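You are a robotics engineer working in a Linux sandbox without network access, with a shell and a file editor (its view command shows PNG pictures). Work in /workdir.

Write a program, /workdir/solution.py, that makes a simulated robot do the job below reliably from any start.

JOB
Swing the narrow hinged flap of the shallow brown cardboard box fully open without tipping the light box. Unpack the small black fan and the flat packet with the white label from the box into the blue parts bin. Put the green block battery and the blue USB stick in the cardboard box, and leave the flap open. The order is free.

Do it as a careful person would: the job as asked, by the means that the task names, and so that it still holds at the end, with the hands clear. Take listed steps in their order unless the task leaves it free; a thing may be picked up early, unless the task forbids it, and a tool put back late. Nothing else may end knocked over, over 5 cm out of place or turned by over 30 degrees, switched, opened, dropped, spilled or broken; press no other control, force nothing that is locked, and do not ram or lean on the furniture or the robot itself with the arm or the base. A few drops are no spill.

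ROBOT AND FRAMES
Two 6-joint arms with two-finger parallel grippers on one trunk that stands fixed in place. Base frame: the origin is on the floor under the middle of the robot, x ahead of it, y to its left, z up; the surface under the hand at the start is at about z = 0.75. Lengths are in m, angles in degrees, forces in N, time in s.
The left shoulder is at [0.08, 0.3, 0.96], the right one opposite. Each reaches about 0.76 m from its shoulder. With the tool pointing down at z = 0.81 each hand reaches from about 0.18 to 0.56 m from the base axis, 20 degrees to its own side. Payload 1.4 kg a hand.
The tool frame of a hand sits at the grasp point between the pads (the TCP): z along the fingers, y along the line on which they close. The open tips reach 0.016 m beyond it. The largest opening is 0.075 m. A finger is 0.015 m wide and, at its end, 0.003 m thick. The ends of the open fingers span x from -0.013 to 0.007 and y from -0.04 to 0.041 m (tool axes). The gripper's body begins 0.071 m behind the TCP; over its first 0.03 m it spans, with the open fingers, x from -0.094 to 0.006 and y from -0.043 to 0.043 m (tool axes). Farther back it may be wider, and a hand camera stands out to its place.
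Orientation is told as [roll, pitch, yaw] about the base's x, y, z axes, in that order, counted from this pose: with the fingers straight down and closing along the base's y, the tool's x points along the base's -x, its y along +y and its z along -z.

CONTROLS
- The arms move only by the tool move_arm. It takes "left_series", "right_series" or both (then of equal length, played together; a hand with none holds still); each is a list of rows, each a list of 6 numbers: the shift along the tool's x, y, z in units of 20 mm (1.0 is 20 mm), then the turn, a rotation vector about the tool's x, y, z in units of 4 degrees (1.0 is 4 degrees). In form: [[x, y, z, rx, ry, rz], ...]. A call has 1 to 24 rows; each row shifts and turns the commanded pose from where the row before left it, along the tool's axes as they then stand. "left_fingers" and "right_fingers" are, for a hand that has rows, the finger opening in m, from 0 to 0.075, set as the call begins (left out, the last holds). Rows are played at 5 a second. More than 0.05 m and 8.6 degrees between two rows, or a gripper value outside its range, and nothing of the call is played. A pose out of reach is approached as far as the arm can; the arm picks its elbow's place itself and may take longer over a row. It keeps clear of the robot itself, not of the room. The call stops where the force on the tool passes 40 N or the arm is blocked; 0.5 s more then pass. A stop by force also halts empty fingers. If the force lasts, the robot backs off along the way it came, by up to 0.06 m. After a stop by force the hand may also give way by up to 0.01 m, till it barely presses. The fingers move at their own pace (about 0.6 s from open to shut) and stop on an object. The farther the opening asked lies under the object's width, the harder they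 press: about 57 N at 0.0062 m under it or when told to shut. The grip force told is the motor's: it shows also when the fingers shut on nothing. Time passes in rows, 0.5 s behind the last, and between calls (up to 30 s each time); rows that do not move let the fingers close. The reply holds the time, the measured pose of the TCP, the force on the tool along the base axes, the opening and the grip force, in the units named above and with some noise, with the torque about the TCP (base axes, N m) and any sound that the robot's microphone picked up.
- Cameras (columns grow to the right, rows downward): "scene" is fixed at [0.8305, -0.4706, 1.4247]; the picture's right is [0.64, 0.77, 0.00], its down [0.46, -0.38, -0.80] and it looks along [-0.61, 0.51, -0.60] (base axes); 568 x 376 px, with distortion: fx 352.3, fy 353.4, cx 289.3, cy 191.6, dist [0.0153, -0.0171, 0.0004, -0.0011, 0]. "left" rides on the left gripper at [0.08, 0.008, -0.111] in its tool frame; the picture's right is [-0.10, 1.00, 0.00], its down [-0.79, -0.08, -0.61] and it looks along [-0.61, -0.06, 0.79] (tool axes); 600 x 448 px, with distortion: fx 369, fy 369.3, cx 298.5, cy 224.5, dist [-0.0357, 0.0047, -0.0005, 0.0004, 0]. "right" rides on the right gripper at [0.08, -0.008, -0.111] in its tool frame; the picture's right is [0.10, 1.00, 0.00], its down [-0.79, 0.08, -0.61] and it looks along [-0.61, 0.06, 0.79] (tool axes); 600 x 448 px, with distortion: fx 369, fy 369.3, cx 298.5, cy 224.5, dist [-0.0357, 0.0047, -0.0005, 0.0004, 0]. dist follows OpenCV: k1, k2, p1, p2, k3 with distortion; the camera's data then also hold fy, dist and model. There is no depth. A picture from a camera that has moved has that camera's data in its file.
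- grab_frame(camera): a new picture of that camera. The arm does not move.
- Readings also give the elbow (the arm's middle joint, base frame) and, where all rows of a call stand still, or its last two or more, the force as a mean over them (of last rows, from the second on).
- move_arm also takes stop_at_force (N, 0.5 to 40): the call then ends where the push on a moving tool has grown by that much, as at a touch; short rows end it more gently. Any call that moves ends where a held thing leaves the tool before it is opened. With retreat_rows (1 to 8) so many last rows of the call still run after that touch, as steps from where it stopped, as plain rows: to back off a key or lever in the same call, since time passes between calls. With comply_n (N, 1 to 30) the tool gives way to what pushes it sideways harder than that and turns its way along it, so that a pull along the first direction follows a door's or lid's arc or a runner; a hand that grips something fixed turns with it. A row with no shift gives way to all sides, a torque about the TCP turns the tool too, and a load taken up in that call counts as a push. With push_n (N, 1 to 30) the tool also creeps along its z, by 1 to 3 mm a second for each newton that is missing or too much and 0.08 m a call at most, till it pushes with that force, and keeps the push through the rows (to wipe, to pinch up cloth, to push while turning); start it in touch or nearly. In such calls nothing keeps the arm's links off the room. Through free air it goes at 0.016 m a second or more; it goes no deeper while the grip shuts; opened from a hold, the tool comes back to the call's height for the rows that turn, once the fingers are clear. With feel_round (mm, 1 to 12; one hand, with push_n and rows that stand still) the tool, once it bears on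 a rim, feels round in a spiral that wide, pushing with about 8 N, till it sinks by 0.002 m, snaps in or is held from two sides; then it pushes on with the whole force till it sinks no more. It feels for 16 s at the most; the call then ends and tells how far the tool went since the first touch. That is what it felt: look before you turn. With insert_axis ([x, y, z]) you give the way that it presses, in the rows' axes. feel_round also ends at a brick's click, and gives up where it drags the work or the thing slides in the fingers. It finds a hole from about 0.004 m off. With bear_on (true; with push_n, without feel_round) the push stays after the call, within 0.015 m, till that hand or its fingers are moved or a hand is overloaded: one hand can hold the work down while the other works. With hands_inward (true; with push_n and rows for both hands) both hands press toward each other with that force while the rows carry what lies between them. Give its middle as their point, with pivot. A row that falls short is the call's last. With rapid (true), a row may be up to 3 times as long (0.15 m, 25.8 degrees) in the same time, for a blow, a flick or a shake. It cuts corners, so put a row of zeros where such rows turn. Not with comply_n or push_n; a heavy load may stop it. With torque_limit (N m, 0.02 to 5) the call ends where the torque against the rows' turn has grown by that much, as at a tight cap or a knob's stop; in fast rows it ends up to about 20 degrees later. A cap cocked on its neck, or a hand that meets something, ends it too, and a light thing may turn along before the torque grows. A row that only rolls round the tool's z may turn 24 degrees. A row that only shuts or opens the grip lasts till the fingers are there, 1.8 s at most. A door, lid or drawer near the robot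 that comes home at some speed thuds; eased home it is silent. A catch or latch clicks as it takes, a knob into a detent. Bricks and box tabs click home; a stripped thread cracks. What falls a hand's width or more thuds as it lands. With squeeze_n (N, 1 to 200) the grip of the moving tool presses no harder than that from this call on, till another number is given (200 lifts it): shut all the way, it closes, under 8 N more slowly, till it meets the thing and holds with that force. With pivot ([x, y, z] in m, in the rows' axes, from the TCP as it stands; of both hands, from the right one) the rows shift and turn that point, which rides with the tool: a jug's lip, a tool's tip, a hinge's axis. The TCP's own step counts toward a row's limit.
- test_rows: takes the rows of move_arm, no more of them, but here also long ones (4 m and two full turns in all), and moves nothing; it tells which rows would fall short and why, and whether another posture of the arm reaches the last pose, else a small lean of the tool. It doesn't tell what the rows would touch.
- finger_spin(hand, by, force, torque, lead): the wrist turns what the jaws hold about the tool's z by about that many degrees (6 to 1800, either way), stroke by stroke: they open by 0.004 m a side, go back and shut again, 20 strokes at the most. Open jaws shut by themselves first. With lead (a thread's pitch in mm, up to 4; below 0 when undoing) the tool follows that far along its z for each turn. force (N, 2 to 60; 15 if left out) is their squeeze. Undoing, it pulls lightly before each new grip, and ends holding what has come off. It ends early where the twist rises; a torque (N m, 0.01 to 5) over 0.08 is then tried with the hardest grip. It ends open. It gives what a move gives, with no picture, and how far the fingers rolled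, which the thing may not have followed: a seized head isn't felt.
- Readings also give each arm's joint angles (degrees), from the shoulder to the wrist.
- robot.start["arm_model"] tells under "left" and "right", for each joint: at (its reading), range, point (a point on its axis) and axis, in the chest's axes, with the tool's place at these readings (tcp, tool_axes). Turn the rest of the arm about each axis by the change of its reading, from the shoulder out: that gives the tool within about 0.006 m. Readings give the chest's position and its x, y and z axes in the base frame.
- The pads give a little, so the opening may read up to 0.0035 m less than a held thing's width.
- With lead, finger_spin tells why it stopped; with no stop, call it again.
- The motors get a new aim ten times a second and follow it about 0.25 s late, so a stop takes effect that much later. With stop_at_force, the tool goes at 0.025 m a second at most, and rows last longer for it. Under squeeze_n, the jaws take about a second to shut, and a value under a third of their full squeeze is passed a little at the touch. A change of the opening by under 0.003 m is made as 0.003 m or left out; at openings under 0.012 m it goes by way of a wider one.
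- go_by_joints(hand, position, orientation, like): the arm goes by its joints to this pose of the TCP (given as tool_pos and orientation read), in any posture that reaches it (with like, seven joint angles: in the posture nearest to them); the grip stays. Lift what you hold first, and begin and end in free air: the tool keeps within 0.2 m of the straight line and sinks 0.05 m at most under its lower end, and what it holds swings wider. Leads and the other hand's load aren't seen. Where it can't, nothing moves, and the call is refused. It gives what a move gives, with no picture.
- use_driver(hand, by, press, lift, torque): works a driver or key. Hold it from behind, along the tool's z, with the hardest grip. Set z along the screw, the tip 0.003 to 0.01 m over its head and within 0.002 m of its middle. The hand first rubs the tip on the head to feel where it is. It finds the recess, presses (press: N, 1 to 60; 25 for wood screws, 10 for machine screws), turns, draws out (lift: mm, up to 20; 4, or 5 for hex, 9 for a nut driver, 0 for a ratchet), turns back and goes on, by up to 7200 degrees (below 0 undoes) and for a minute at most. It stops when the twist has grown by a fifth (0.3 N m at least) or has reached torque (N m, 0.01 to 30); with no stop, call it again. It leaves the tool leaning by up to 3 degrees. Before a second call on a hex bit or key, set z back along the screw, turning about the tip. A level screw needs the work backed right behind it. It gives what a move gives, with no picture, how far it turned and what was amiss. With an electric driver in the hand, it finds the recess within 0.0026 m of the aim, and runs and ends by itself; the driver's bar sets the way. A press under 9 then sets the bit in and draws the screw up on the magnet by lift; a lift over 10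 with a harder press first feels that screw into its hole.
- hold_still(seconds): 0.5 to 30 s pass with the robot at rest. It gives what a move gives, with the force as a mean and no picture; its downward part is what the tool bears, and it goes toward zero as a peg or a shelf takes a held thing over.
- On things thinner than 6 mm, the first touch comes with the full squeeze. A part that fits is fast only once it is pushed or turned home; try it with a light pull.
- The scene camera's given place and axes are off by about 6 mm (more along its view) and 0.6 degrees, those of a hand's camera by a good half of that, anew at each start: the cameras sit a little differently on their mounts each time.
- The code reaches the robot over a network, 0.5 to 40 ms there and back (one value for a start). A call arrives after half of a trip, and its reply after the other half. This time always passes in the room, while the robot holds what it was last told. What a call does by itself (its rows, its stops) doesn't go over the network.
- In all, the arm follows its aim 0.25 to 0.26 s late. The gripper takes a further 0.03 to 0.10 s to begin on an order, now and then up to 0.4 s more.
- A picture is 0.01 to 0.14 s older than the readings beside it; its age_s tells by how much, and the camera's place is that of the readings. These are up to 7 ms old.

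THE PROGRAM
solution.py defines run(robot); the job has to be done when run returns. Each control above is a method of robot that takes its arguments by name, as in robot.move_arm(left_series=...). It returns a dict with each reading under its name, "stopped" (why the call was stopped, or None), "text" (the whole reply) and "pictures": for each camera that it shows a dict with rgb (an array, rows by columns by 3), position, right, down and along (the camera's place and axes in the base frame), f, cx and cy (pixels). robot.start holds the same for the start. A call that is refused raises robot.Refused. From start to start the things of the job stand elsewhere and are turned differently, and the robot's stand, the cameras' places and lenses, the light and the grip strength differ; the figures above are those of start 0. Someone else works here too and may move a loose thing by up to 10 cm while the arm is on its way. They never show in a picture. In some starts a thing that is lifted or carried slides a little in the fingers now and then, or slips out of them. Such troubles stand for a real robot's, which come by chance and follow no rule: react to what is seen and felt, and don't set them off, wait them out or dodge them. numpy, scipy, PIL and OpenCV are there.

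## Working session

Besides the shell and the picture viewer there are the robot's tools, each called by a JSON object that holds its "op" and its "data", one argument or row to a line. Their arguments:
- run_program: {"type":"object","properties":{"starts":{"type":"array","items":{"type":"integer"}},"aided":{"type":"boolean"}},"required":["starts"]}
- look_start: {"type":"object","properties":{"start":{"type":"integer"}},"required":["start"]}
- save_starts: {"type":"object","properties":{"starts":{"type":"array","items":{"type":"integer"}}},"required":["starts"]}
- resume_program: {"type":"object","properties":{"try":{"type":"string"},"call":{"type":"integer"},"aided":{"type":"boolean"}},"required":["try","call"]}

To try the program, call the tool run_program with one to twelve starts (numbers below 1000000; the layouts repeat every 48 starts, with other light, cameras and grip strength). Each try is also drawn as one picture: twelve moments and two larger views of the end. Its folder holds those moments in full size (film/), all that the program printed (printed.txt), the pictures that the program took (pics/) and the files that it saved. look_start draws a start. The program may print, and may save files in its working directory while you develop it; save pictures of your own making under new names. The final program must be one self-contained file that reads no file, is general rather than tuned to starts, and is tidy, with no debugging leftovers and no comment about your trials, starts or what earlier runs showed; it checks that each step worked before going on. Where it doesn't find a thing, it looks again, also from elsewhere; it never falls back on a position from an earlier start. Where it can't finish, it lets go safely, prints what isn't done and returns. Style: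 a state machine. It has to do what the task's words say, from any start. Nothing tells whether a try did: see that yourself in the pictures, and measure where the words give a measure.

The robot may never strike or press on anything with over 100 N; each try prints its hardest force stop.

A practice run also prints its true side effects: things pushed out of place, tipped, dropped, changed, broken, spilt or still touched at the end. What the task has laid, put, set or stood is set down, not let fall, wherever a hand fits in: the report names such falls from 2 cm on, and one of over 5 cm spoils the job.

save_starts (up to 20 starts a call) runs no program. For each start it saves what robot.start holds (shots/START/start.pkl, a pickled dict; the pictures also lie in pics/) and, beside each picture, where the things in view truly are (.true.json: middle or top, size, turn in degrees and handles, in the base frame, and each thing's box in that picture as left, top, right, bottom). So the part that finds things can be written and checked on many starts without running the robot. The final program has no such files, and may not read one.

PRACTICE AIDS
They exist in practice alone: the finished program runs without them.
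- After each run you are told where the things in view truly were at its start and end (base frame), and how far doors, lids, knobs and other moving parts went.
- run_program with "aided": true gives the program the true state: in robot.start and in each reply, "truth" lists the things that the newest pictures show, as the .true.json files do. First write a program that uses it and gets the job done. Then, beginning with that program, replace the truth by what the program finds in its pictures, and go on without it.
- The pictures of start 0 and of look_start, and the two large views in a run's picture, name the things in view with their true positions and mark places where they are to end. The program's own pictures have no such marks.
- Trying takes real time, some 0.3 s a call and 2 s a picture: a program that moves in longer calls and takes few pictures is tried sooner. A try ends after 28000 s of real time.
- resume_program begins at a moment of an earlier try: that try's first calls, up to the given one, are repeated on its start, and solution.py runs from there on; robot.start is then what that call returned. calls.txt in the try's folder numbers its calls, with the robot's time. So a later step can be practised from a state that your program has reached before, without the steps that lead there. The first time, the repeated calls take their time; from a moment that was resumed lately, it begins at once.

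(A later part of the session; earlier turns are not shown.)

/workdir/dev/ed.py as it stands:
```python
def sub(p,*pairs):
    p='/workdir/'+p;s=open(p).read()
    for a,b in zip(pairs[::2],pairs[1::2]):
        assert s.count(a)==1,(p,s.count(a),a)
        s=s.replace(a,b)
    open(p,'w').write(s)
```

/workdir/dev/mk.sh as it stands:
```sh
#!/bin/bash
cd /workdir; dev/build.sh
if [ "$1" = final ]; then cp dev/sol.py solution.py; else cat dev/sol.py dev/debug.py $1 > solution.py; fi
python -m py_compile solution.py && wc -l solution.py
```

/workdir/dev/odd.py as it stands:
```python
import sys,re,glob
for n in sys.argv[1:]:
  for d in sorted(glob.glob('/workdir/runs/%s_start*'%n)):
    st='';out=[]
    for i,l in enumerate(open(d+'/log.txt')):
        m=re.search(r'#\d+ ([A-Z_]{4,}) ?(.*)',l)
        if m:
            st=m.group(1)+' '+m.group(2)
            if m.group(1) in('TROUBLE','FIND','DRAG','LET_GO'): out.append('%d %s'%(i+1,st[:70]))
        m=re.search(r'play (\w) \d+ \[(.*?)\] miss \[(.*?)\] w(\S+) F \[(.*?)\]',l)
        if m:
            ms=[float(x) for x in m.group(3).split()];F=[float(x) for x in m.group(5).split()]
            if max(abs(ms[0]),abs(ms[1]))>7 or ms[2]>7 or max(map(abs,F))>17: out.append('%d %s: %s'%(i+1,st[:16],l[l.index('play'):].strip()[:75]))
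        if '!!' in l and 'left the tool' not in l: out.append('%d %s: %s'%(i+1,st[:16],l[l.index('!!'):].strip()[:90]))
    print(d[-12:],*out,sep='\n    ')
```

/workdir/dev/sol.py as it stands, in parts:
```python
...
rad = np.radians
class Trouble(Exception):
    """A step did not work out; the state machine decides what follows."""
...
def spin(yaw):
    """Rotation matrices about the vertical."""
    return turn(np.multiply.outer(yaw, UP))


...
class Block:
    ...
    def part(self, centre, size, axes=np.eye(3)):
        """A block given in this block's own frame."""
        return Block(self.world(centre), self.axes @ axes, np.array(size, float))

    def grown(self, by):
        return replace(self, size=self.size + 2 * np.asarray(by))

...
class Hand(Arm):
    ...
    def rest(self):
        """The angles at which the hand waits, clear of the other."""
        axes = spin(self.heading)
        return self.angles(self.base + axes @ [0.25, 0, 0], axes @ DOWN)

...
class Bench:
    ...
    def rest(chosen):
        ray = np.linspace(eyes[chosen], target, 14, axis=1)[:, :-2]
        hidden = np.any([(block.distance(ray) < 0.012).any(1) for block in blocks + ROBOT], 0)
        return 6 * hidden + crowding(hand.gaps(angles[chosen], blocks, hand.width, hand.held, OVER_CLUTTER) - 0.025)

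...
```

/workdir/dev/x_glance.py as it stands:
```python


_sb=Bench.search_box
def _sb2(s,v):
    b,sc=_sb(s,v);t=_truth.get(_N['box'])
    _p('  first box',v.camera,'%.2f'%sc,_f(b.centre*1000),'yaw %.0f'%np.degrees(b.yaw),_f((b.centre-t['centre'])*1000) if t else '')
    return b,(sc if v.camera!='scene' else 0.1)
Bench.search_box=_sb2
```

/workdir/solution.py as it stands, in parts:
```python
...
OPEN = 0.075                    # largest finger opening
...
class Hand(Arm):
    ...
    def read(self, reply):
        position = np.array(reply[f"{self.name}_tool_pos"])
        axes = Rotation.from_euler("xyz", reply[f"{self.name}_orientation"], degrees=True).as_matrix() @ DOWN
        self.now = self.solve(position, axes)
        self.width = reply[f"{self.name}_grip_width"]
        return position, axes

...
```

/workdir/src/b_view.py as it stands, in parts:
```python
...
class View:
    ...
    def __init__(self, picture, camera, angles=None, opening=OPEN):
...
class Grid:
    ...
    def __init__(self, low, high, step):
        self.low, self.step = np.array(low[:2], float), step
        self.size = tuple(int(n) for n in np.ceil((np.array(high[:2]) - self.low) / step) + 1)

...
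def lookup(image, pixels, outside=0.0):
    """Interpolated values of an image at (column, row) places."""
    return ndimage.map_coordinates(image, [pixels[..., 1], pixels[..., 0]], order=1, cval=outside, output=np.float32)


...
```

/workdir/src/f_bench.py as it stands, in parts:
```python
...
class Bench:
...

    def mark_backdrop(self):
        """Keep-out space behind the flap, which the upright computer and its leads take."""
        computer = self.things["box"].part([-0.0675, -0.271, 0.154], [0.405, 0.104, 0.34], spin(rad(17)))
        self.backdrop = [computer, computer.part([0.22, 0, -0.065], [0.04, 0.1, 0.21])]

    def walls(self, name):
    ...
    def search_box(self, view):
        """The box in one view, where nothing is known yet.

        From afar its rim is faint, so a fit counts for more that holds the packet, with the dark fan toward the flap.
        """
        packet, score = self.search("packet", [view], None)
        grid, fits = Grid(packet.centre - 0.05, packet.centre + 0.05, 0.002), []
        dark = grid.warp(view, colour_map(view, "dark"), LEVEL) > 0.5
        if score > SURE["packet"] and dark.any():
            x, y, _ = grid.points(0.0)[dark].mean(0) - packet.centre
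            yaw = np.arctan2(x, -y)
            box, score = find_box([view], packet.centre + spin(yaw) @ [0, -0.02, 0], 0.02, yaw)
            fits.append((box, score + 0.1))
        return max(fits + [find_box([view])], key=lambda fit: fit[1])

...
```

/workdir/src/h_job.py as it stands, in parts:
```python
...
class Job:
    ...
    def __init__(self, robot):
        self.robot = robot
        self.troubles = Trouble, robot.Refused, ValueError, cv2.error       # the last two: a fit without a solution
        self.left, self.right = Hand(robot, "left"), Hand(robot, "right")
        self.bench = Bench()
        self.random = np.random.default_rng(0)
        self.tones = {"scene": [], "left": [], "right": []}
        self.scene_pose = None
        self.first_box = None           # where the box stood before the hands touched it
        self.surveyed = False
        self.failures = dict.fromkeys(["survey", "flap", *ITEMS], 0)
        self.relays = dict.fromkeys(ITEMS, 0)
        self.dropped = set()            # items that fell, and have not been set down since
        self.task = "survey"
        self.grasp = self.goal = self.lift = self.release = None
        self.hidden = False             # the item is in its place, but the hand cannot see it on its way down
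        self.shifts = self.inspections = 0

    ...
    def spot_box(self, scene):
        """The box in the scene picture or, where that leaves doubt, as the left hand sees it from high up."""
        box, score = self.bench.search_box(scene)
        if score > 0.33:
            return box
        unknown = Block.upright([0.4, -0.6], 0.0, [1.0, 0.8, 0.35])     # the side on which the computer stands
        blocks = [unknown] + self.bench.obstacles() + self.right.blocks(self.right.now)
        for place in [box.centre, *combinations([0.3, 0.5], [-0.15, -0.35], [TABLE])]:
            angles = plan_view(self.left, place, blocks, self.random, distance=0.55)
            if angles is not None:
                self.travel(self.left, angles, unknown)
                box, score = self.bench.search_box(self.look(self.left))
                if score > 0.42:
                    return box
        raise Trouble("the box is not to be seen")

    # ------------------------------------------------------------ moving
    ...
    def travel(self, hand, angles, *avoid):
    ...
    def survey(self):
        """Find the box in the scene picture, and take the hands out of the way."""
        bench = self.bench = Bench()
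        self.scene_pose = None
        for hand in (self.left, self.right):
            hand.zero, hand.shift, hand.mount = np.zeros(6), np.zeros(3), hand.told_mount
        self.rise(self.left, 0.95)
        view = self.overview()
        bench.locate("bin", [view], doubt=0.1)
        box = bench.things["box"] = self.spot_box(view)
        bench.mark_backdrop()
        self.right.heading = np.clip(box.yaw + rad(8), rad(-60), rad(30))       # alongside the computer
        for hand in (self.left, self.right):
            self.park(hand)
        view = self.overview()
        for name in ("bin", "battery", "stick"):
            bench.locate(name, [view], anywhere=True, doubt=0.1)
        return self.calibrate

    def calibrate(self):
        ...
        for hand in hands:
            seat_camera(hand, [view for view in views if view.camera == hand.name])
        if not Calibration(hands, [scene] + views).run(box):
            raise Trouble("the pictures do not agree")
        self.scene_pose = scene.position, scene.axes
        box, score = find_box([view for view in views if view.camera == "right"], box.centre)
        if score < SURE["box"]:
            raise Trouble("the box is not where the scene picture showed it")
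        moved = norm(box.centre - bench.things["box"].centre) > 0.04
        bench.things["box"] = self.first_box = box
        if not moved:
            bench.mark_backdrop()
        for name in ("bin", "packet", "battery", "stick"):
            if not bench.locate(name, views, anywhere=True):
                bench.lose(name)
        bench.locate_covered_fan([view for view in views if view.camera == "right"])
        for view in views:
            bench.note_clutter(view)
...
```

```bash
cd /workdir && export OMP_NUM_THREADS=1 && python - <<'E'
import sys;sys.path.insert(0,'dev')
from ed import sub
sub('src/f_bench.py','''    def mark_backdrop(self):
        """Keep-out space behind the flap, which the upright computer and its leads take."""
        computer = self.things["box"].part([-0.0675, -0.271, 0.154], [0.405, 0.104, 0.34], spin(rad(17)))
        self.backdrop = [computer, computer.part([0.22, 0, -0.065], [0.04, 0.1, 0.21])]
''','''    def mark_backdrop(self, margin=0.0):
        """Keep-out space behind the flap, which the upright computer and its leads take."""
        computer = self.things["box"].part([-0.0675, -0.271, 0.154], [0.405, 0.104, 0.34], spin(rad(17)))
        plugs = computer.part([0.22, 0, -0.065], [0.04, 0.1, 0.21])
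        self.backdrop = [computer.grown(margin), plugs.grown(margin)]
''','fits.append((box, score + 0.1))','fits.append((box, score + 0.2))')
sub('src/h_job.py','''        """The box in the scene picture or, where that leaves doubt, as the left hand sees it from high up."""
        box, score = self.bench.search_box(scene)
        if score > 0.33:
            return box
''','''        """The box in the scene picture or else as the left hand sees it from afar; and how far off that may be."""
        box, score = self.bench.search_box(scene)
        if score > 0.35:
            return box, 0.0
''','''                if score > 0.42:
                    return box
        raise Trouble("the box is not to be seen")
''','''                if score > 0.52:
                    return box, 0.06
        self.travel(self.left, self.left.rest(), unknown)
        raise Trouble("the box is not to be seen")
''','''        box = bench.things["box"] = self.spot_box(view)
        bench.mark_backdrop()
''','''        box, self.margin = self.spot_box(view)
        bench.things["box"] = box
        bench.mark_backdrop(self.margin)
''','''bench.things["box"].centre) > 0.04
''','''bench.things["box"].centre) > 0.04 + 2 * self.margin
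''','''        self.first_box = None           # where the box stood before the hands touched it
''','''        self.margin = 0.0               # for the error of the first sight of the box
        self.first_box = None           # where the box stood before the hands touched it
''')
E
dev/mk.sh dev/x_glance.py; (timeout 500 python dev/firstbox.py 0 > /tmp/f0.txt & timeout 500 python dev/firstbox.py 1 > /tmp/f1.txt; wait); cat /tmp/f0.txt /tmp/f1.txt | sort -k7 | awk '{print}' | cut -c1-80 | column -c 200
```

```text
2026 solution.pybash: column: command not found
```

```bash
cd /workdir && cat /tmp/f0.txt /tmp/f1.txt | sed 's/  */ /g' | paste - - - | cut -c1-200
```

```text
s0 yaw 2 pk 0.80 [ 5. -6.] box 0.80 [ 1. -3.] 0	s2 yaw 2 pk 0.87 [ 8. -25.] box 0.78 [ 0. -2.] 1	s4 yaw 2 pk 0.82 [ 3. -6.] box 0.81 [-1. -3.] 0
s6 yaw -43 pk 0.75 [ -7. -11.] box 0.84 [-1. 1.] -1	s8 yaw 2 pk 0.87 [-11. 19.] box 0.79 [-0. -1.] -1	s10 yaw -43 pk 0.66 [ -4. -12.] box 0.55 [-3. 1.] -1
s12 yaw 2 pk 0.80 [-7. -1.] box 0.86 [ 1. -1.] -1	s14 yaw -43 pk 0.73 [ 3. -3.] box 0.60 [-1. -0.] 0	s16 yaw 2 pk 0.69 [-8. 1.] box 0.77 [-1. -1.] 0
s18 yaw 2 pk 0.78 [-3. -0.] box 0.83 [-0. -4.] -0	s21 yaw -43 pk 0.73 [ 2. -7.] box 0.81 [ 0. -0.] -0	s23 yaw -43 pk 0.69 [ 2. -9.] box 0.73 [-2. -0.] -1
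s25 yaw 2 pk 0.69 [12. 18.] box 0.69 [-1. -1.] 0	s27 yaw 2 pk 0.80 [-4. -3.] box 0.78 [ 1. -1.] -1	s29 yaw -43 pk 0.81 [8. 2.] box 0.81 [1. 1.] 0
s31 yaw 2 pk 0.82 [ 3. -5.] box 0.75 [ 1. -2.] 1	s33 yaw 2 pk 0.75 [2. 2.] box 0.73 [-2. -1.] -0	s36 yaw 2 pk 0.87 [17. 8.] box 0.86 [ 0. -2.] -0
s38 yaw 2 pk 0.78 [8. 5.] box 0.85 [-1. -4.] -0	s40 yaw 2 pk 0.76 [-9. 7.] box 0.82 [ 1. -1.] 1	s42 yaw 2 pk 0.76 [-2. -5.] box 0.81 [-0. -4.] 0
s44 yaw 2 pk 0.77 [ 8. -0.] box 0.70 [ 1. -1.] 0	s46 yaw 2 pk 0.80 [ 6. -3.] box 0.81 [-0. -3.] 1	023_start59 yaw 2 pk 0.81 [-1. 3.] box 0.79 [ 0. -3.] 1
023_start62 no truth 0.55 [ 4. 20. -9.] -43	024_start51 no truth 0.72 [-0. 21. -9.] -43	024_start58 no truth 0.61 [ 3. 21. -9.] -44
024_start73 yaw 2 pk 0.73 [0. 8.] box 0.71 [-1. 1.] -1	024_start95 no truth 0.62 [ 3. 21. -9.] -43	s1 yaw 2 pk 0.78 [-1. -2.] box 0.82 [-0. -2.] -0
s3 yaw -43 pk 0.68 [ 2. -17.] box 0.54 [-1. -1.] 0	s5 yaw 2 pk 0.85 [2. 2.] box 0.85 [-0. -2.] -0	s7 yaw 2 pk 0.85 [0. 3.] box 0.82 [ 1. -3.] 0
s9 yaw 2 pk 0.80 [-8. -4.] box 0.78 [-1. -2.] -1	s11 yaw 2 pk 0.82 [ 5. -10.] box 0.80 [ 0. -3.] 0	s13 yaw -43 pk 0.66 [-21. -16.] box 0.55 [-3. -1.] -2
s15 yaw 2 pk 0.78 [4. 6.] box 0.82 [-0. -1.] -1	s17 yaw 2 pk 0.77 [-1. -5.] box 0.73 [-0. -4.] 1	s20 yaw 2 pk 0.77 [ 1. 11.] box 0.81 [-1. -3.] 0
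s22 yaw 2 pk 0.80 [-19. 12.] box 0.69 [ 0. -3.] 0	s24 yaw 2 pk 0.81 [-1. -1.] box 0.74 [ 0. -2.] -0	s26 yaw 2 pk 0.78 [-0. 1.] box 0.72 [-2. -3.] -0
s28 yaw 2 pk 0.80 [18. 9.] box 0.82 [ 0. -3.] -0	s30 yaw 2 pk 0.87 [2. 3.] box 0.87 [-0. -0.] -1	s32 yaw 2 pk 0.81 [-8. 2.] box 0.80 [ 0. -3.] 1
s35 yaw 2 pk 0.78 [5. 7.] box 0.86 [ 1. -1.] -0	s37 yaw 2 pk 0.74 [-14. 1.] box 0.81 [-1. -1.] -0	s39 yaw 2 pk 0.75 [-3. 18.] box 0.68 [ 1. -4.] 1
s41 yaw 2 pk 0.77 [-3. -0.] box 0.77 [-0. -4.] -0	s43 yaw 2 pk 0.77 [-8. 7.] box 0.72 [ 0. -3.] 1	s45 yaw 2 pk 0.74 [ 5. -5.] box 0.72 [-2. -4.] -1
s47 yaw -43 pk 0.75 [-1. -4.] box 0.66 [-1. -0.] 0	023_start61 no truth 0.44 [ 4. 20. -9.] -46	024_start50 yaw 2 pk 0.75 [ 3. 21.] box 0.68 [-1. -1.] -1
024_start54 yaw -43 pk 0.78 [ 7. -3.] box 0.82 [ 0. -0.] 0	024_start69 yaw -43 pk 0.69 [-0. -7.] box 0.69 [-4. 0.] -2	024_start78 yaw 2 pk 0.80 [-4. -1.] box 0.82 [-0. -3.] -0
```

{"op": "run_program", "data": {
  "starts": [99,61,77,78],
  "aided": true
}}

```text
start 99: the program ran to its end; ended at 355 s after 81 calls; force stops 0; side effects: none; picture: runs/028_start99/film.png
truly, at the start (base frame, m): mailer flap middle [0.21, -0.469, 0.784], turned to 190.0 degrees (shut 190.0, open 0.0); spare case fan middle [0.204, -0.441, 0.766], turned -133.0 degrees; blue parts bin middle [0.528, -0.005, 0.812], turned -22.0 degrees; screw packet middle [0.255, -0.403, 0.76], turned -45.0 degrees; block battery middle [0.296, -0.154, 0.774], turned 63.0 degrees; open mailer box top [0.24, -0.417, 0.754], turned -135.0 degrees; usb stick middle [0.384, -0.285, 0.754], turned 23.0 degrees; cable tie middle [0.283, -0.684, 0.752], turned -67.0 degrees; monitor power cord middle [0.283, -0.805, 0.764]; grey network lead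 middle [0.322, -0.686, 0.755]; grey network lead middle [0.3, -0.634, 0.757]; grey network lead middle [0.306, -0.6, 0.756]; grey network lead middle [0.298, -0.576, 0.755]; computer power cord middle [0.407, -0.687, 0.772]; video lead middle [0.028, -0.782, 0.794]; usb plug middle [0.15, -0.549, 0.754], turned 160.0 degrees
truly, at the end (base frame, m): mailer flap middle [0.21, -0.469, 0.784], turned to 190.0 degrees (shut 190.0, open 0.0); spare case fan middle [0.204, -0.441, 0.766], turned -133.0 degrees; blue parts bin middle [0.528, -0.005, 0.812], turned -22.0 degrees; screw packet middle [0.255, -0.403, 0.76], turned -45.0 degrees; block battery middle [0.296, -0.154, 0.774], turned 63.0 degrees; open mailer box top [0.24, -0.417, 0.754], turned -135.0 degrees; usb stick middle [0.384, -0.285, 0.754], turned 23.0 degrees; cable tie middle [0.283, -0.684, 0.752], turned -67.0 degrees; monitor power cord middle [0.283, -0.805, 0.764]; grey network lead middle [0.322, -0.686, 0.755]; grey network lead middle [0.3, -0.634, 0.757]; grey network lead middle [0.306, -0.6, 0.756]; grey network lead middle [0.298, -0.576, 0.755]; video lead middle [0.028, -0.782, 0.794]; computer power cord middle [0.407, -0.687, 0.772]; open desktop computer middle [0.006, -0.569, 0.919], turned 154.0 degrees
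truly, parts that move: mailer flap turns from 190 (shut) to 0 (open) degrees: 190 at the start, 190 to 190 on the way, 190 at the end
survey: the box is not to be seen
survey: the box is not to be seen
survey: the box is not to be seen
survey: the box is not to be seen
survey: the box is not to be seen
not done: flap, fan, packet, battery, stick

start 61: the program ran to its end; ended at 536 s after 198 calls; force stops 0; side effects: none; picture: runs/028_start61/film.png
truly, at the start (base frame, m): mailer flap middle [0.21, -0.469, 0.784], turned to 190.0 degrees (shut 190.0, open 0.0); spare case fan middle [0.204, -0.441, 0.766], turned -133.0 degrees; blue parts bin middle [0.478, -0.003, 0.812], turned -130.0 degrees; screw packet middle [0.255, -0.403, 0.76], turned -45.0 degrees; block battery middle [0.264, -0.247, 0.774], turned 77.0 degrees; open mailer box top [0.24, -0.417, 0.754], turned -135.0 degrees; usb stick middle [0.327, -0.243, 0.754], turned 49.0 degrees; cable tie middle [0.283, -0.684, 0.752], turned -67.0 degrees; monitor power cord middle [0.283, -0.805, 0.764]; grey network lead middle [0.322, -0.686, 0.755]; grey network lead middle [0.3, -0.634, 0.757]; grey network lead middle [0.306, -0.6, 0.756]; grey network lead middle [0.298, -0.576, 0.755]; video lead middle [0.028, -0.782, 0.794]; computer power cord middle [0.407, -0.687, 0.772]; usb plug middle [0.15, -0.549, 0.754], turned 160.0 degrees
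truly, at the end (base frame, m): mailer flap middle [0.194, -0.491, 0.771], turned to 2.9 degrees (shut 190.0, open 0.0); spare case fan middle [0.522, -0.038, 0.766], turned -37.0 degrees; blue parts bin middle [0.478, -0.003, 0.812], turned -130.0 degrees; screw packet middle [0.444, 0.026, 0.76], turned -130.0 degrees; block battery middle [0.28, -0.442, 0.778], turned -51.0 degrees; open mailer box top [0.262, -0.418, 0.754], turned -143.0 degrees; usb stick middle [0.238, -0.382, 0.758], turned 9.0 degrees; open mailer box middle [0.262, -0.418, 0.765], turned -141.0 degrees; usb lead middle [0.278, -0.542, 0.762]; grey network lead middle [0.298, -0.576, 0.755]; grey network lead middle [0.306, -0.6, 0.756]; usb plug middle [0.112, -0.544, 0.757], turned 139.0 degrees; far usb plug middle [0.441, -0.47, 0.754], turned 34.0 degrees; grey network lead middle [0.3, -0.634, 0.757]; open desktop computer middle [0.006, -0.569, 0.919], turned 154.0 degrees; memory module middle [0.439, -0.325, 0.752], turned -43.0 degrees
truly, parts that move: mailer flap turns from 190 (shut) to 0 (open) degrees: 190 at the start, 2.7 to 190 on the way, 2.9 at the end; dock erase button slides from 0 (shut) to 2 (open) mm: -0 at the start, -0 to -0 on the way, -0 at the end; dock test button slides from 0 (shut) to 2 (open) mm: -0 at the start, -0 to -0 on the way, -0 at the end; dock clone button slides from 0 (shut) to 2 (open) mm: -0 at the start, -0 to -0 on the way, -0 at the end
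survey: no free way for the right hand
done

start 77: the program ran to its end; ended at 409 s after 169 calls; force stops 0; side effects: none; picture: runs/028_start77/film.png
truly, at the start (base frame, m): mailer flap middle [0.246, -0.504, 0.784], turned to 190.0 degrees (shut 190.0, open 0.0); spare case fan middle [0.24, -0.476, 0.766], turned -133.0 degrees; blue parts bin middle [0.518, -0.042, 0.812], turned -119.0 degrees; screw packet middle [0.29, -0.438, 0.76], turned -45.0 degrees; block battery middle [0.297, -0.191, 0.774], turned -153.0 degrees; open mailer box top [0.276, -0.453, 0.754], turned -135.0 degrees; usb stick middle [0.415, -0.289, 0.754], turned 133.0 degrees; usb plug middle [0.185, -0.585, 0.754], turned 160.0 degrees; open desktop computer middle [0.041, -0.605, 0.919], turned 154.0 degrees; open mailer box middle [0.276, -0.453, 0.765], turned -133.0 degrees; usb lead middle [0.348, -0.543, 0.768]; memory module middle [-0.01, -0.602, 1.001], turned 154.0 degrees; grey network lead middle [0.333, -0.611, 0.755]; keyboard and mouse receiver middle [0.191, -0.702, 1.039], turned 154.0 degrees; grey network lead middle [0.342, -0.635, 0.756]; grey network lead middle [0.336, -0.669, 0.757]
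truly, at the end (base frame, m): mailer flap middle [0.217, -0.552, 0.77], turned to 1.1 degrees (shut 190.0, open 0.0); spare case fan middle [0.461, -0.01, 0.766], turned 150.0 degrees; blue parts bin middle [0.516, -0.041, 0.812], turned -119.0 degrees; screw packet middle [0.536, -0.091, 0.76], turned -30.0 degrees; block battery middle [0.274, -0.473, 0.778], turned 142.0 degrees; open mailer box top [0.266, -0.466, 0.754], turned -129.0 degrees; usb stick middle [0.226, -0.442, 0.758], turned -127.0 degrees; open mailer box middle [0.266, -0.466, 0.765], turned -127.0 degrees; usb lead middle [0.312, -0.582, 0.762]; grey network lead middle [0.333, -0.611, 0.755]; usb plug middle [0.147, -0.579, 0.758], turned 129.0 degrees; keyboard and mouse receiver middle [0.191, -0.702, 1.039], turned 154.0 degrees; open desktop computer middle [0.041, -0.605, 0.919], turned 154.0 degrees; grey network lead middle [0.342, -0.635, 0.756]; far usb plug middle [0.474, -0.503, 0.754], turned 32.0 degrees; memory module middle [0.474, -0.361, 0.752], turned -43.0 degrees
truly, parts that move: mailer flap turns from 190 (shut) to 0 (open) degrees: 190 at the start, -0 to 190 on the way, 1.1 at the end; dock erase button slides from 0 (shut) to 2 (open) mm: -0 at the start, -0 to -0 on the way, -0 at the end; dock test button slides from 0 (shut) to 2 (open) mm: -0 at the start, -0 to -0 on the way, -0 at the end; dock clone button slides from 0 (shut) to 2 (open) mm: -0 at the start, -0 to -0 on the way, -0 at the end
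done

start 78: the program ran to its end; ended at 690 s after 268 calls; force stops 0; side effects: none; picture: runs/028_start78/film.png
truly, at the start (base frame, m): mailer flap middle [0.63, -0.233, 0.784], turned to 190.0 degrees (shut 190.0, open 0.0); spare case fan middle [0.606, -0.217, 0.766], turned -88.0 degrees; blue parts bin middle [0.497, 0.282, 0.812], turned -140.0 degrees; screw packet middle [0.615, -0.155, 0.76], turned 0.0 degrees; block battery middle [0.532, 0.032, 0.774], turned -143.0 degrees; open mailer box top [0.615, -0.175, 0.754], turned -90.0 degrees; usb stick middle [0.547, 0.097, 0.754], turned 50.0 degrees; open desktop computer middle [0.557, -0.448, 0.919], turned -161.0 degrees; open mailer box middle [0.615, -0.175, 0.765], turned -88.0 degrees; usb plug middle [0.644, -0.333, 0.754], turned -155.0 degrees; ctrl key middle [0.469, -0.571, 0.767], slid to -0.0 (shut 0.0, open 0.003); cross screwdriver middle [0.685, 0.245, 0.765], turned -86.0 degrees; shift key middle [0.487, -0.583, 0.768], slid to -0.0 (shut 0.0, open 0.003); caps key middle [0.506, -0.58, 0.769], slid to -0.0 (shut 0.0, open 0.003); fn key middle [0.467, -0.595, 0.767], slid to -0.0 (shut 0.0, open 0.003); tab key middle [0.525, -0.579, 0.77], slid to -0.0 (shut 0.0, open 0.003)
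truly, at the end (base frame, m): mailer flap middle [0.636, -0.274, 0.771], turned to 1.8 degrees (shut 190.0, open 0.0); spare case fan middle [0.46, 0.328, 0.766], turned -52.0 degrees; blue parts bin middle [0.497, 0.282, 0.812], turned -140.0 degrees; screw packet middle [0.492, 0.239, 0.76], turned 129.0 degrees; block battery middle [0.567, -0.167, 0.778], turned -176.0 degrees; open mailer box top [0.617, -0.177, 0.754], turned -89.0 degrees; usb stick middle [0.604, -0.208, 0.758], turned 3.0 degrees; open desktop computer middle [0.557, -0.448, 0.919], turned -161.0 degrees; open mailer box middle [0.617, -0.177, 0.765], turned -87.0 degrees; ctrl key middle [0.469, -0.571, 0.767], slid to -0.0 (shut 0.0, open 0.003); shift key middle [0.487, -0.583, 0.768], slid to -0.0 (shut 0.0, open 0.003); fn key middle [0.467, -0.595, 0.767], slid to -0.0 (shut 0.0, open 0.003); caps key middle [0.506, -0.58, 0.769], slid to -0.0 (shut 0.0, open 0.003); tab key middle [0.525, -0.579, 0.77], slid to -0.0 (shut 0.0, open 0.003)
truly, parts that move: mailer flap turns from 190 (shut) to 0 (open) degrees: 190 at the start, -0 to 190 on the way, 1.8 at the end; ctrl key slides from 0 (shut) to 3 (open) mm: -0 at the start, -0 to -0 on the way, -0 at the end; shift key slides from 0 (shut) to 3 (open) mm: -0 at the start, -0 to -0 on the way, -0 at the end; caps key slides from 0 (shut) to 3 (open) mm: -0 at the start, -0 to -0 on the way, -0 at the end; fn key slides from 0 (shut) to 3 (open) mm: -0 at the start, -0 to -0 on the way, -0 at the end; tab key slides from 0 (shut) to 3 (open) mm: -0 at the start, -0 to -0 on the way, -0 at the end; disc tray slides from 0 (shut) to 90 (open) mm: 0 at the start, 0 to 0 on the way, 0 at the end; dock erase button slides from 0 (shut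) to 2 (open) mm: -0 at the start, -0 to -0 on the way, -0 at the end
done
```

```bash
cd /workdir && export OMP_NUM_THREADS=1 && cp -r src src_bak_1915 && cat src/a_geometry.py src/b_view.py && dev/mk.sh final && awk 'length>120{print FILENAME": "FNR}' solution.py; python - <<'E'
import ast,re,collections
src=open('/workdir/solution.py').read();t=ast.parse(src)
words=collections.Counter(re.findall(r'[A-Za-z_]\w*',src))
names=set()
for n in ast.walk(t):
    if isinstance(n,(ast.FunctionDef,ast.ClassDef)): names.add(n.name)
    if isinstance(n,ast.Name) and isinstance(n.ctx,ast.Store): names.add(n.id)
    if isinstance(n,ast.Attribute) and isinstance(n.ctx,ast.Store): names.add(n.attr)
    if isinstance(n,(ast.Import,ast.ImportFrom)): names|={(a.asname or a.name) for a in n.names}
print('used once:',[n for n in names if words[n]<2])
# unused locals / args
for f in ast.walk(t):
    if isinstance(f,ast.FunctionDef):
        st={n.id for n in ast.walk(f) if isinstance(n,ast.Name) and isinstance(n.ctx,ast.Store)}|{a.arg for a in f.args.args}
        ld={n.id for n in ast.walk(f) if isinstance(n,ast.Name) and isinstance(n.ctx,ast.Load)}
        u=st-ld-{'_','self','cls'}
        if u: print(f.name,u)
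E
grep -n "truth\|open(\|pickle\|start [0-9]\|trial\|TODO" solution.py; python dev/odd.py 027 | tail -30;  python dev/odd.py 028 | tail -30
```

```text
"""Open the box's flap, move the fan and the packet to the bin, and put the battery and the stick in the box.

The hands first look over the bench, to learn where they and the things truly are. The right hand then
swings the flap open. Each item is carried by one hand or, where no hand reaches both ends of its way,
set down on free bench for the other. Every step is checked by sight or feel. Job is the state machine.

Lengths are in metres and angles in radians; places are in the base frame unless told otherwise.
"""
import copy
import itertools
from dataclasses import dataclass, replace

import cv2
import numpy as np
from scipy import ndimage, optimize, sparse
from scipy.sparse.csgraph import connected_components
from scipy.spatial.distance import cdist
from scipy.spatial.transform import Rotation

TABLE = 0.75                    # height of the bench top
OPEN = 0.075                    # largest finger opening
TIP = 0.016                     # the fingertips reach this far beyond the TCP
UP = np.array([0.0, 0.0, 1.0])
DOWN = np.diag([-1.0, 1.0, -1.0])       # tool axes at roll = pitch = yaw = 0
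rad = np.radians


class Trouble(Exception):
    """A step did not work out; the state machine decides what follows."""


# ---------------------------------------------------------------- geometry

def turn(vector):
    """Rotation matrices of one or many rotation vectors."""
    vector = np.asarray(vector, float)
    return Rotation.from_rotvec(vector.reshape(-1, 3)).as_matrix().reshape(vector.shape + (3,))


def spin(yaw):
    """Rotation matrices about the vertical."""
    return turn(np.multiply.outer(yaw, UP))


def rotvec(matrix):
    return Rotation.from_matrix(matrix).as_rotvec()


def apply(matrix, vector):
    """Matrix times vector, over any leading axes."""
    return (matrix @ np.asarray(vector, float)[..., None])[..., 0]


def norm(vector):
    return np.linalg.norm(vector, axis=-1)


def combinations(*axes):
    """All combinations of the values, one in a row."""
    return np.stack(np.meshgrid(*axes, indexing="ij"), -1).reshape(-1, len(axes)).astype(float)


CUBE = combinations([-0.5, 0.5], [-0.5, 0.5], [-0.5, 0.5])


@dataclass
class Block:
    """A cuboid: its middle, its axes (as columns) and its edge lengths."""
    centre: np.ndarray
    axes: np.ndarray
    size: np.ndarray

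    @classmethod
    def upright(cls, xy, yaw, size, foot=TABLE):
        return cls(np.array([xy[0], xy[1], foot + size[2] / 2]), spin(yaw), np.array(size, float))

    @property
    def yaw(self):
        return np.arctan2(self.axes[1, 0], self.axes[0, 0])

    @property
    def foot(self):
        return self.centre[2] - self.size[2] / 2

    def world(self, local):
        return np.asarray(local, float) @ self.axes.T + self.centre

    def local(self, world):
        return (np.asarray(world, float) - self.centre) @ self.axes

    def corners(self):
        return self.world(CUBE * self.size)

    def part(self, centre, size, axes=np.eye(3)):
        """A block given in this block's own frame."""
        return Block(self.world(centre), self.axes @ axes, np.array(size, float))

    def grown(self, by):
        return replace(self, size=self.size + 2 * np.asarray(by))

    def distance(self, points):
        """Distance of points from the surface, negative inside."""
        beyond = np.abs(self.local(points)) - self.size / 2
        return norm(np.maximum(beyond, 0)) + np.minimum(beyond.max(-1), 0)

    def covers(self, points, margin=0.0):
        """Whether points lie over the block's footprint."""
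        return (np.abs(self.local(points)[..., :2]) <= self.size[:2] / 2 + margin).all(-1)


class Arm:
    """Kinematics of one arm, with the corrections that calibration finds.

    Angles: heading, shoulder, elbow, wrist pitch, wrist side, roll.
    """

    def __init__(self, name, model, chest):
        self.name = name
        real = [0, 1, 3, 4, 5, 6]
        point = np.array(model["point"])[real] + chest
        axis = np.array(model["axis"])[real]
        wrist = point[5] + axis[5] * ((point[4] - point[5]) @ axis[5])
        upper, fore = point[2] - point[1], point[3] - point[2]
        self.base = np.array([point[0, 0], point[0, 1], point[1, 2]])
        self.lengths = [norm(point[1] - self.base), norm(upper), norm(fore), norm(wrist - point[3])]
        self.wrist = np.array(model["tool_axes"]) @ (wrist - model["tcp"] - chest)
        bend = rad(model["at"][3]) - np.arccos(upper @ fore / norm(upper) / norm(fore))
        side = np.sign(axis[0, 2])
        span = rad(np.array(model["range"])[real]) - np.array([0, 0, bend, -bend, np.pi / 2, 0])[:, None]
        self.low, self.high = np.sort(span * np.array([side, 1, 1, 1, -side, side])[:, None]).T.copy()
        self.low[2] = rad(12)           # stay off the stretched elbow
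        self.zero = np.zeros(6)         # true angles less the read ones
        self.shift = np.zeros(3)        # true place of the shoulder less the nominal one
        self.mount = None               # camera position and axes in the tool frame

    def chain(self, angles):
        """TCP, tool axes and the joints' places (shoulder, elbow, two of the wrist), uncorrected."""
        heading, shoulder, elbow, pitch, side, roll = np.moveaxis(angles, -1, 0)[..., None]
        ahead = np.concatenate([np.cos(heading), np.sin(heading), 0 * heading], -1)
        joints, place = [], self.base
        slopes = [np.pi / 2, shoulder, shoulder + elbow, shoulder + elbow + pitch]
        for length, slope in zip(self.lengths, slopes):
            link = np.sin(slope) * ahead + np.cos(slope) * UP
            place = place + length * link
            joints.append(place)
        z = np.cos(side) * link + np.sin(side) * np.cross(UP, ahead)
        x = np.cos(slopes[3]) * ahead - np.sin(slopes[3]) * UP
        x = np.cos(roll) * x + np.sin(roll) * np.cross(z, x)
        axes = np.stack([x, np.cross(z, x), z], -1)
        return place - axes @ self.wrist, axes, np.stack(joints, -2)

    def solve(self, position, axes):
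        """Inverse of chain; NaN where the pose is too far."""
        offset, upper, fore, hand = self.lengths
        wrist = position + axes @ self.wrist - self.base
        heading = np.arctan2(wrist[..., 1], wrist[..., 0])
        ahead = np.stack([np.cos(heading), np.sin(heading), 0 * heading], -1)
        x, z = np.broadcast_arrays(axes[..., 0], axes[..., 2], ahead)[:2]
        slope = np.arctan2((z * ahead).sum(-1), z[..., 2]) % (2 * np.pi)
        side = np.arcsin(np.clip((z * np.cross(UP, ahead)).sum(-1), -1, 1))
        out = norm(wrist[..., :2]) - offset - hand * np.sin(slope)
        rise = wrist[..., 2] - hand * np.cos(slope)
        cosine = (out ** 2 + rise ** 2 - upper ** 2 - fore ** 2) / (2 * upper * fore)
        elbow = np.arccos(np.where(np.abs(cosine) <= 1, cosine, np.nan))
        shoulder = np.arctan2(out, rise) - np.arctan2(fore * np.sin(elbow), upper + fore * np.cos(elbow))
        level = np.cos(slope)[..., None] * ahead - np.sin(slope)[..., None] * UP
        roll = np.arctan2((x * np.cross(z, level)).sum(-1), (x * level).sum(-1))
        return np.stack([heading, shoulder, elbow, slope - shoulder - elbow, side, roll], -1)

    def pose(self, angles):
        """True TCP and tool axes at these read angles."""
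        position, axes, _ = self.chain(angles + self.zero)
        return position + self.shift, axes

    def angles(self, position, axes):
        """Read angles at which the tool truly has this pose."""
        return self.solve(position - self.shift, axes) - self.zero

    def slack(self, angles):
        """How far the joints stay from their ends; negative when out of reach."""
        return np.nan_to_num(np.minimum(angles - self.low, self.high - angles).min(-1), nan=-1.0)

    def camera(self, angles):
        position, axes = self.pose(angles)
        return position + axes @ self.mount[0], axes @ self.mount[1]


def finger_outline(opening, side):
    """Corners of one finger in the tool frame."""
    corners = np.array([[0.006, 0.0, TIP], [0.006, 0.003, TIP], [-0.006, 0.0, TIP], [-0.006, 0.003, TIP],
                        [0.006, 0.0, -0.066], [0.006, 0.025, -0.066], [0.006, 0.025, -0.052],
                        [-0.094, 0.0, -0.066], [-0.094, 0.025, -0.066], [-0.094, 0.0, -0.052]])
    return (corners + [0, opening / 2, 0]) * [1, side, 1]


# ---------------------------------------------------------------- pictures

class View:
    """An undistorted picture and the pose of its camera."""

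    def __init__(self, picture, camera, angles=None, opening=OPEN):
        self.camera, self.angles, self.opening = camera, angles, opening
        self.lens = np.array([[picture["f"], 0, picture["cx"]],
                              [0, picture.get("fy", picture["f"]), picture["cy"]], [0, 0, 1]], float)
        raw = np.ascontiguousarray(picture["rgb"], np.uint8)
        self.shape = raw.shape[:2]
        maps = cv2.initUndistortRectifyMap(self.lens, np.array(picture.get("dist", np.zeros(5)), float), None,
                                           self.lens, self.shape[::-1], cv2.CV_32FC1)
        self.rgb = cv2.remap(raw, *maps, cv2.INTER_CUBIC, borderMode=cv2.BORDER_REPLICATE)
        self.position = np.array(picture["position"], float)
        self.axes = turn(rotvec(np.array([picture[key] for key in ("right", "down", "along")]).T))
        self.told = self.position, self.axes
        self.usable = np.pad(np.ones(np.array(self.shape) - 6, bool), 3)
        self.log = np.log(cv2.GaussianBlur(self.rgb.astype(np.float32), (0, 0), 0.7) + 6)
        self.bench = None               # the bench's colour in this camera, as logarithms
        self.features, self.maps = None, {}

    def project(self, points):
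        seen = (np.asarray(points, float) - self.position) @ self.axes @ self.lens.T
        return seen[..., :2] / np.maximum(seen[..., 2:], 1e-3)

    def ground(self, pixels, height):
        """Where the rays of these pixels meet a level plane."""
        pixels = np.asarray(pixels, float)
        rays = np.concatenate([pixels, np.ones_like(pixels[..., :1])], -1) @ (self.axes @ np.linalg.inv(self.lens)).T
        return self.position + rays * (height - self.position[2]) / np.minimum(rays[..., 2:], -1e-3)

    def silhouette(self, points, margin=0):
        """The pixels that the convex hull of these points covers."""
        points = np.linspace(points[:, None], points, 20).reshape(-1, 3)
        points = points[(points - self.position) @ self.axes[:, 2] > 0.01]
        mask = np.zeros(self.shape, np.uint8)
        if len(points):
            hull = cv2.convexHull(np.round(self.project(points) * 4).astype(np.int32))
            cv2.fillConvexPoly(mask, hull, 1, cv2.LINE_8, 2)
            if margin:
                cv2.polylines(mask, [hull], True, 1, 2 * margin, cv2.LINE_8, 2)
        return mask > 0

    def without(self, block):
        """A copy of the view, in which what this block covers is left out."""
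        view = copy.copy(self)
        view.usable, view.maps = self.usable & ~self.silhouette(block.corners()), {}
        return view

    def hide_gripper(self, position, axes, held):
        plate = Block(np.array([-0.044, 0, -0.077]), np.eye(3), np.array([0.1, self.opening + 0.05, 0.026]))
        parts = [finger_outline(self.opening, -1), finger_outline(self.opening, 1), plate.corners()]
        for part in parts + ([held.grown(0.004).corners()] if held else []):
            self.usable &= ~self.silhouette(position + part @ axes.T, 10)


class Grid:
    """A level raster on which pictures are seen from straight above."""

    def __init__(self, low, high, step):
        self.low, self.step = np.array(low[:2], float), step
        self.size = tuple(int(n) for n in np.ceil((np.array(high[:2]) - self.low) / step) + 1)

    def warp(self, view, image, height):
        plane = np.array([[self.step, 0, self.low[0]], [0, self.step, self.low[1]], [0, 0, height]])
        plane[:, 2] -= view.position
        return cv2.warpPerspective(image, view.lens @ view.axes.T @ plane, self.size,
                                   flags=cv2.INTER_LINEAR | cv2.WARP_INVERSE_MAP)

    def world(self, pixels, height):
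        xy = self.low + np.asarray(pixels, float) * self.step
        return np.concatenate([xy, np.full_like(xy[..., :1], height)], -1)

    def pixel(self, points):
        return (np.asarray(points)[..., :2] - self.low) / self.step

    def points(self, height):
        return self.world(np.stack(np.meshgrid(*map(np.arange, self.size)), -1), height)


def lookup(image, pixels, outside=0.0):
    """Interpolated values of an image at (column, row) places."""
    return ndimage.map_coordinates(image, [pixels[..., 1], pixels[..., 0]], order=1, cval=outside, output=np.float32)


def disc(radius):
    return cv2.getStructuringElement(cv2.MORPH_ELLIPSE, (2 * radius + 1,) * 2)


def woody(view):
    """Pixels with the hue of wood or cardboard."""
    red, green, blue = cv2.split(np.log(cv2.GaussianBlur(view.rgb, (0, 0), 1.0) + np.float32(4)))
    return (red - blue > 0.25) & (red - blue < 1.2) & (red - green > 0.05) & (green - blue > 0.1) & (red > 4.4)


1944 solution.py
used once: []
/027_start50
    367 PLAN stick: play r 8 [563 32 815] miss [3.0 1.2 8.9] w43.2 F [-8 -4 1] {'right_fingers'
/027_start61
    16 TROUBLE no free way for the right hand
/027_start71
    208 FIND packet packet
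/027_start73
    119 PICK fan: play r 12 [590 -235 892] miss [1.3 -1.3 9.2] w60.5 F [-13 -0 -3]
    294 FIND packet packet
    365 PLAN stick: play r 8 [481 -3 816] miss [1.7 1.6 7.6] w45.6 F [1 1 1] {'right_fingers': 
/027_start77
    204 FIND packet packet
/027_start99
    29 TROUBLE the box is not to be seen
    59 TROUBLE the box is not to be seen
    88 TROUBLE the box is not to be seen
    117 TROUBLE the box is not to be seen
    134 SURVEY survey: !! stopped in row 13 (right hand): the arm was blocked (upper arm on something outside); t
    135 SURVEY survey: play r 17 [280 -577 962] miss [18.9 -127.8 2.2] w75.0 F [-1 3 -1]
    136 TROUBLE the right hand was stopped: stopped in row 13 (right hand): th
    139 LEAVE survey: !! stopped in row 8 (right hand): the arm was blocked (upper arm on something outside); th
    140 LEAVE survey: play r 8 [290 -558 985] miss [29.2 -108.8 25.5] w75.0 F [-1 -1 -0]
/028_start61
    16 TROUBLE no free way for the right hand
/028_start77
    203 FIND packet packet
/028_start78
    157 FIND fan fan
    351 FIND packet packet
/028_start99
    30 TROUBLE the box is not to be seen
    60 TROUBLE the box is not to be seen
    91 TROUBLE the box is not to be seen
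    123 TROUBLE the box is not to be seen
    154 TROUBLE the box is not to be seen
```

```bash
cd /workdir && export OMP_NUM_THREADS=1 && grep -n "lookup(\|View(" src/*.py | cut -c1-150 && python - <<'E'
import sys;sys.path.insert(0,'dev')
from ed import sub
sub('src/b_view.py','''    def __init__(self, picture, camera, angles=None, opening=OPEN):
        self.camera, self.angles, self.opening = camera, angles, opening
''','''    def __init__(self, picture, camera, opening=OPEN):
        self.camera, self.opening = camera, opening
        self.angles = None              # of the arm that carries the camera
''','''def lookup(image, pixels, outside=0.0):
    """Interpolated values of an image at (column, row) places."""
    return ndimage.map_coordinates(image, [pixels[..., 1], pixels[..., 0]], order=1, cval=outside, output=np.float32)
''','''def lookup(image, pixels):
    """Interpolated values of an image at (column, row) places; zero outside it."""
    return ndimage.map_coordinates(image, [pixels[..., 1], pixels[..., 0]], order=1, output=np.float32)
''')
E
dev/mk.sh final; md5sum solution.py
```

```text
src/b_view.py:82:def lookup(image, pixels, outside=0.0):
src/c_calibration.py:228:                if lookup(self.views[k].usable, self.views[k].project([spot]))[0] > 0.5]
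src/d_finding.py:208:    seen = lookup(view.usable, line) > 0.5
src/d_finding.py:211:        rises = np.diff([lookup(light, line + (shift + side) * across) for side in (-4.5, -1.5, 1.5, 4.5)], axis=0)
src/e_hands.py:37:        view = View(robot.start["pictures"][name], name)
src/e_hands.py:53:        view = View(self.robot.grab_frame(camera=self.name)["pictures"][self.name], self.name, opening=self.width)
src/f_bench.py:161:        return lookup(ndimage.distance_transform_edt(free) * self.grid.step, self.grid.pixel(points))
src/h_job.py:57:        view = View(self.robot.grab_frame(camera="scene")["pictures"]["scene"], "scene")
1945 solution.py
dd8eb98e5128572db10e9ab4954335c2  solution.py
```

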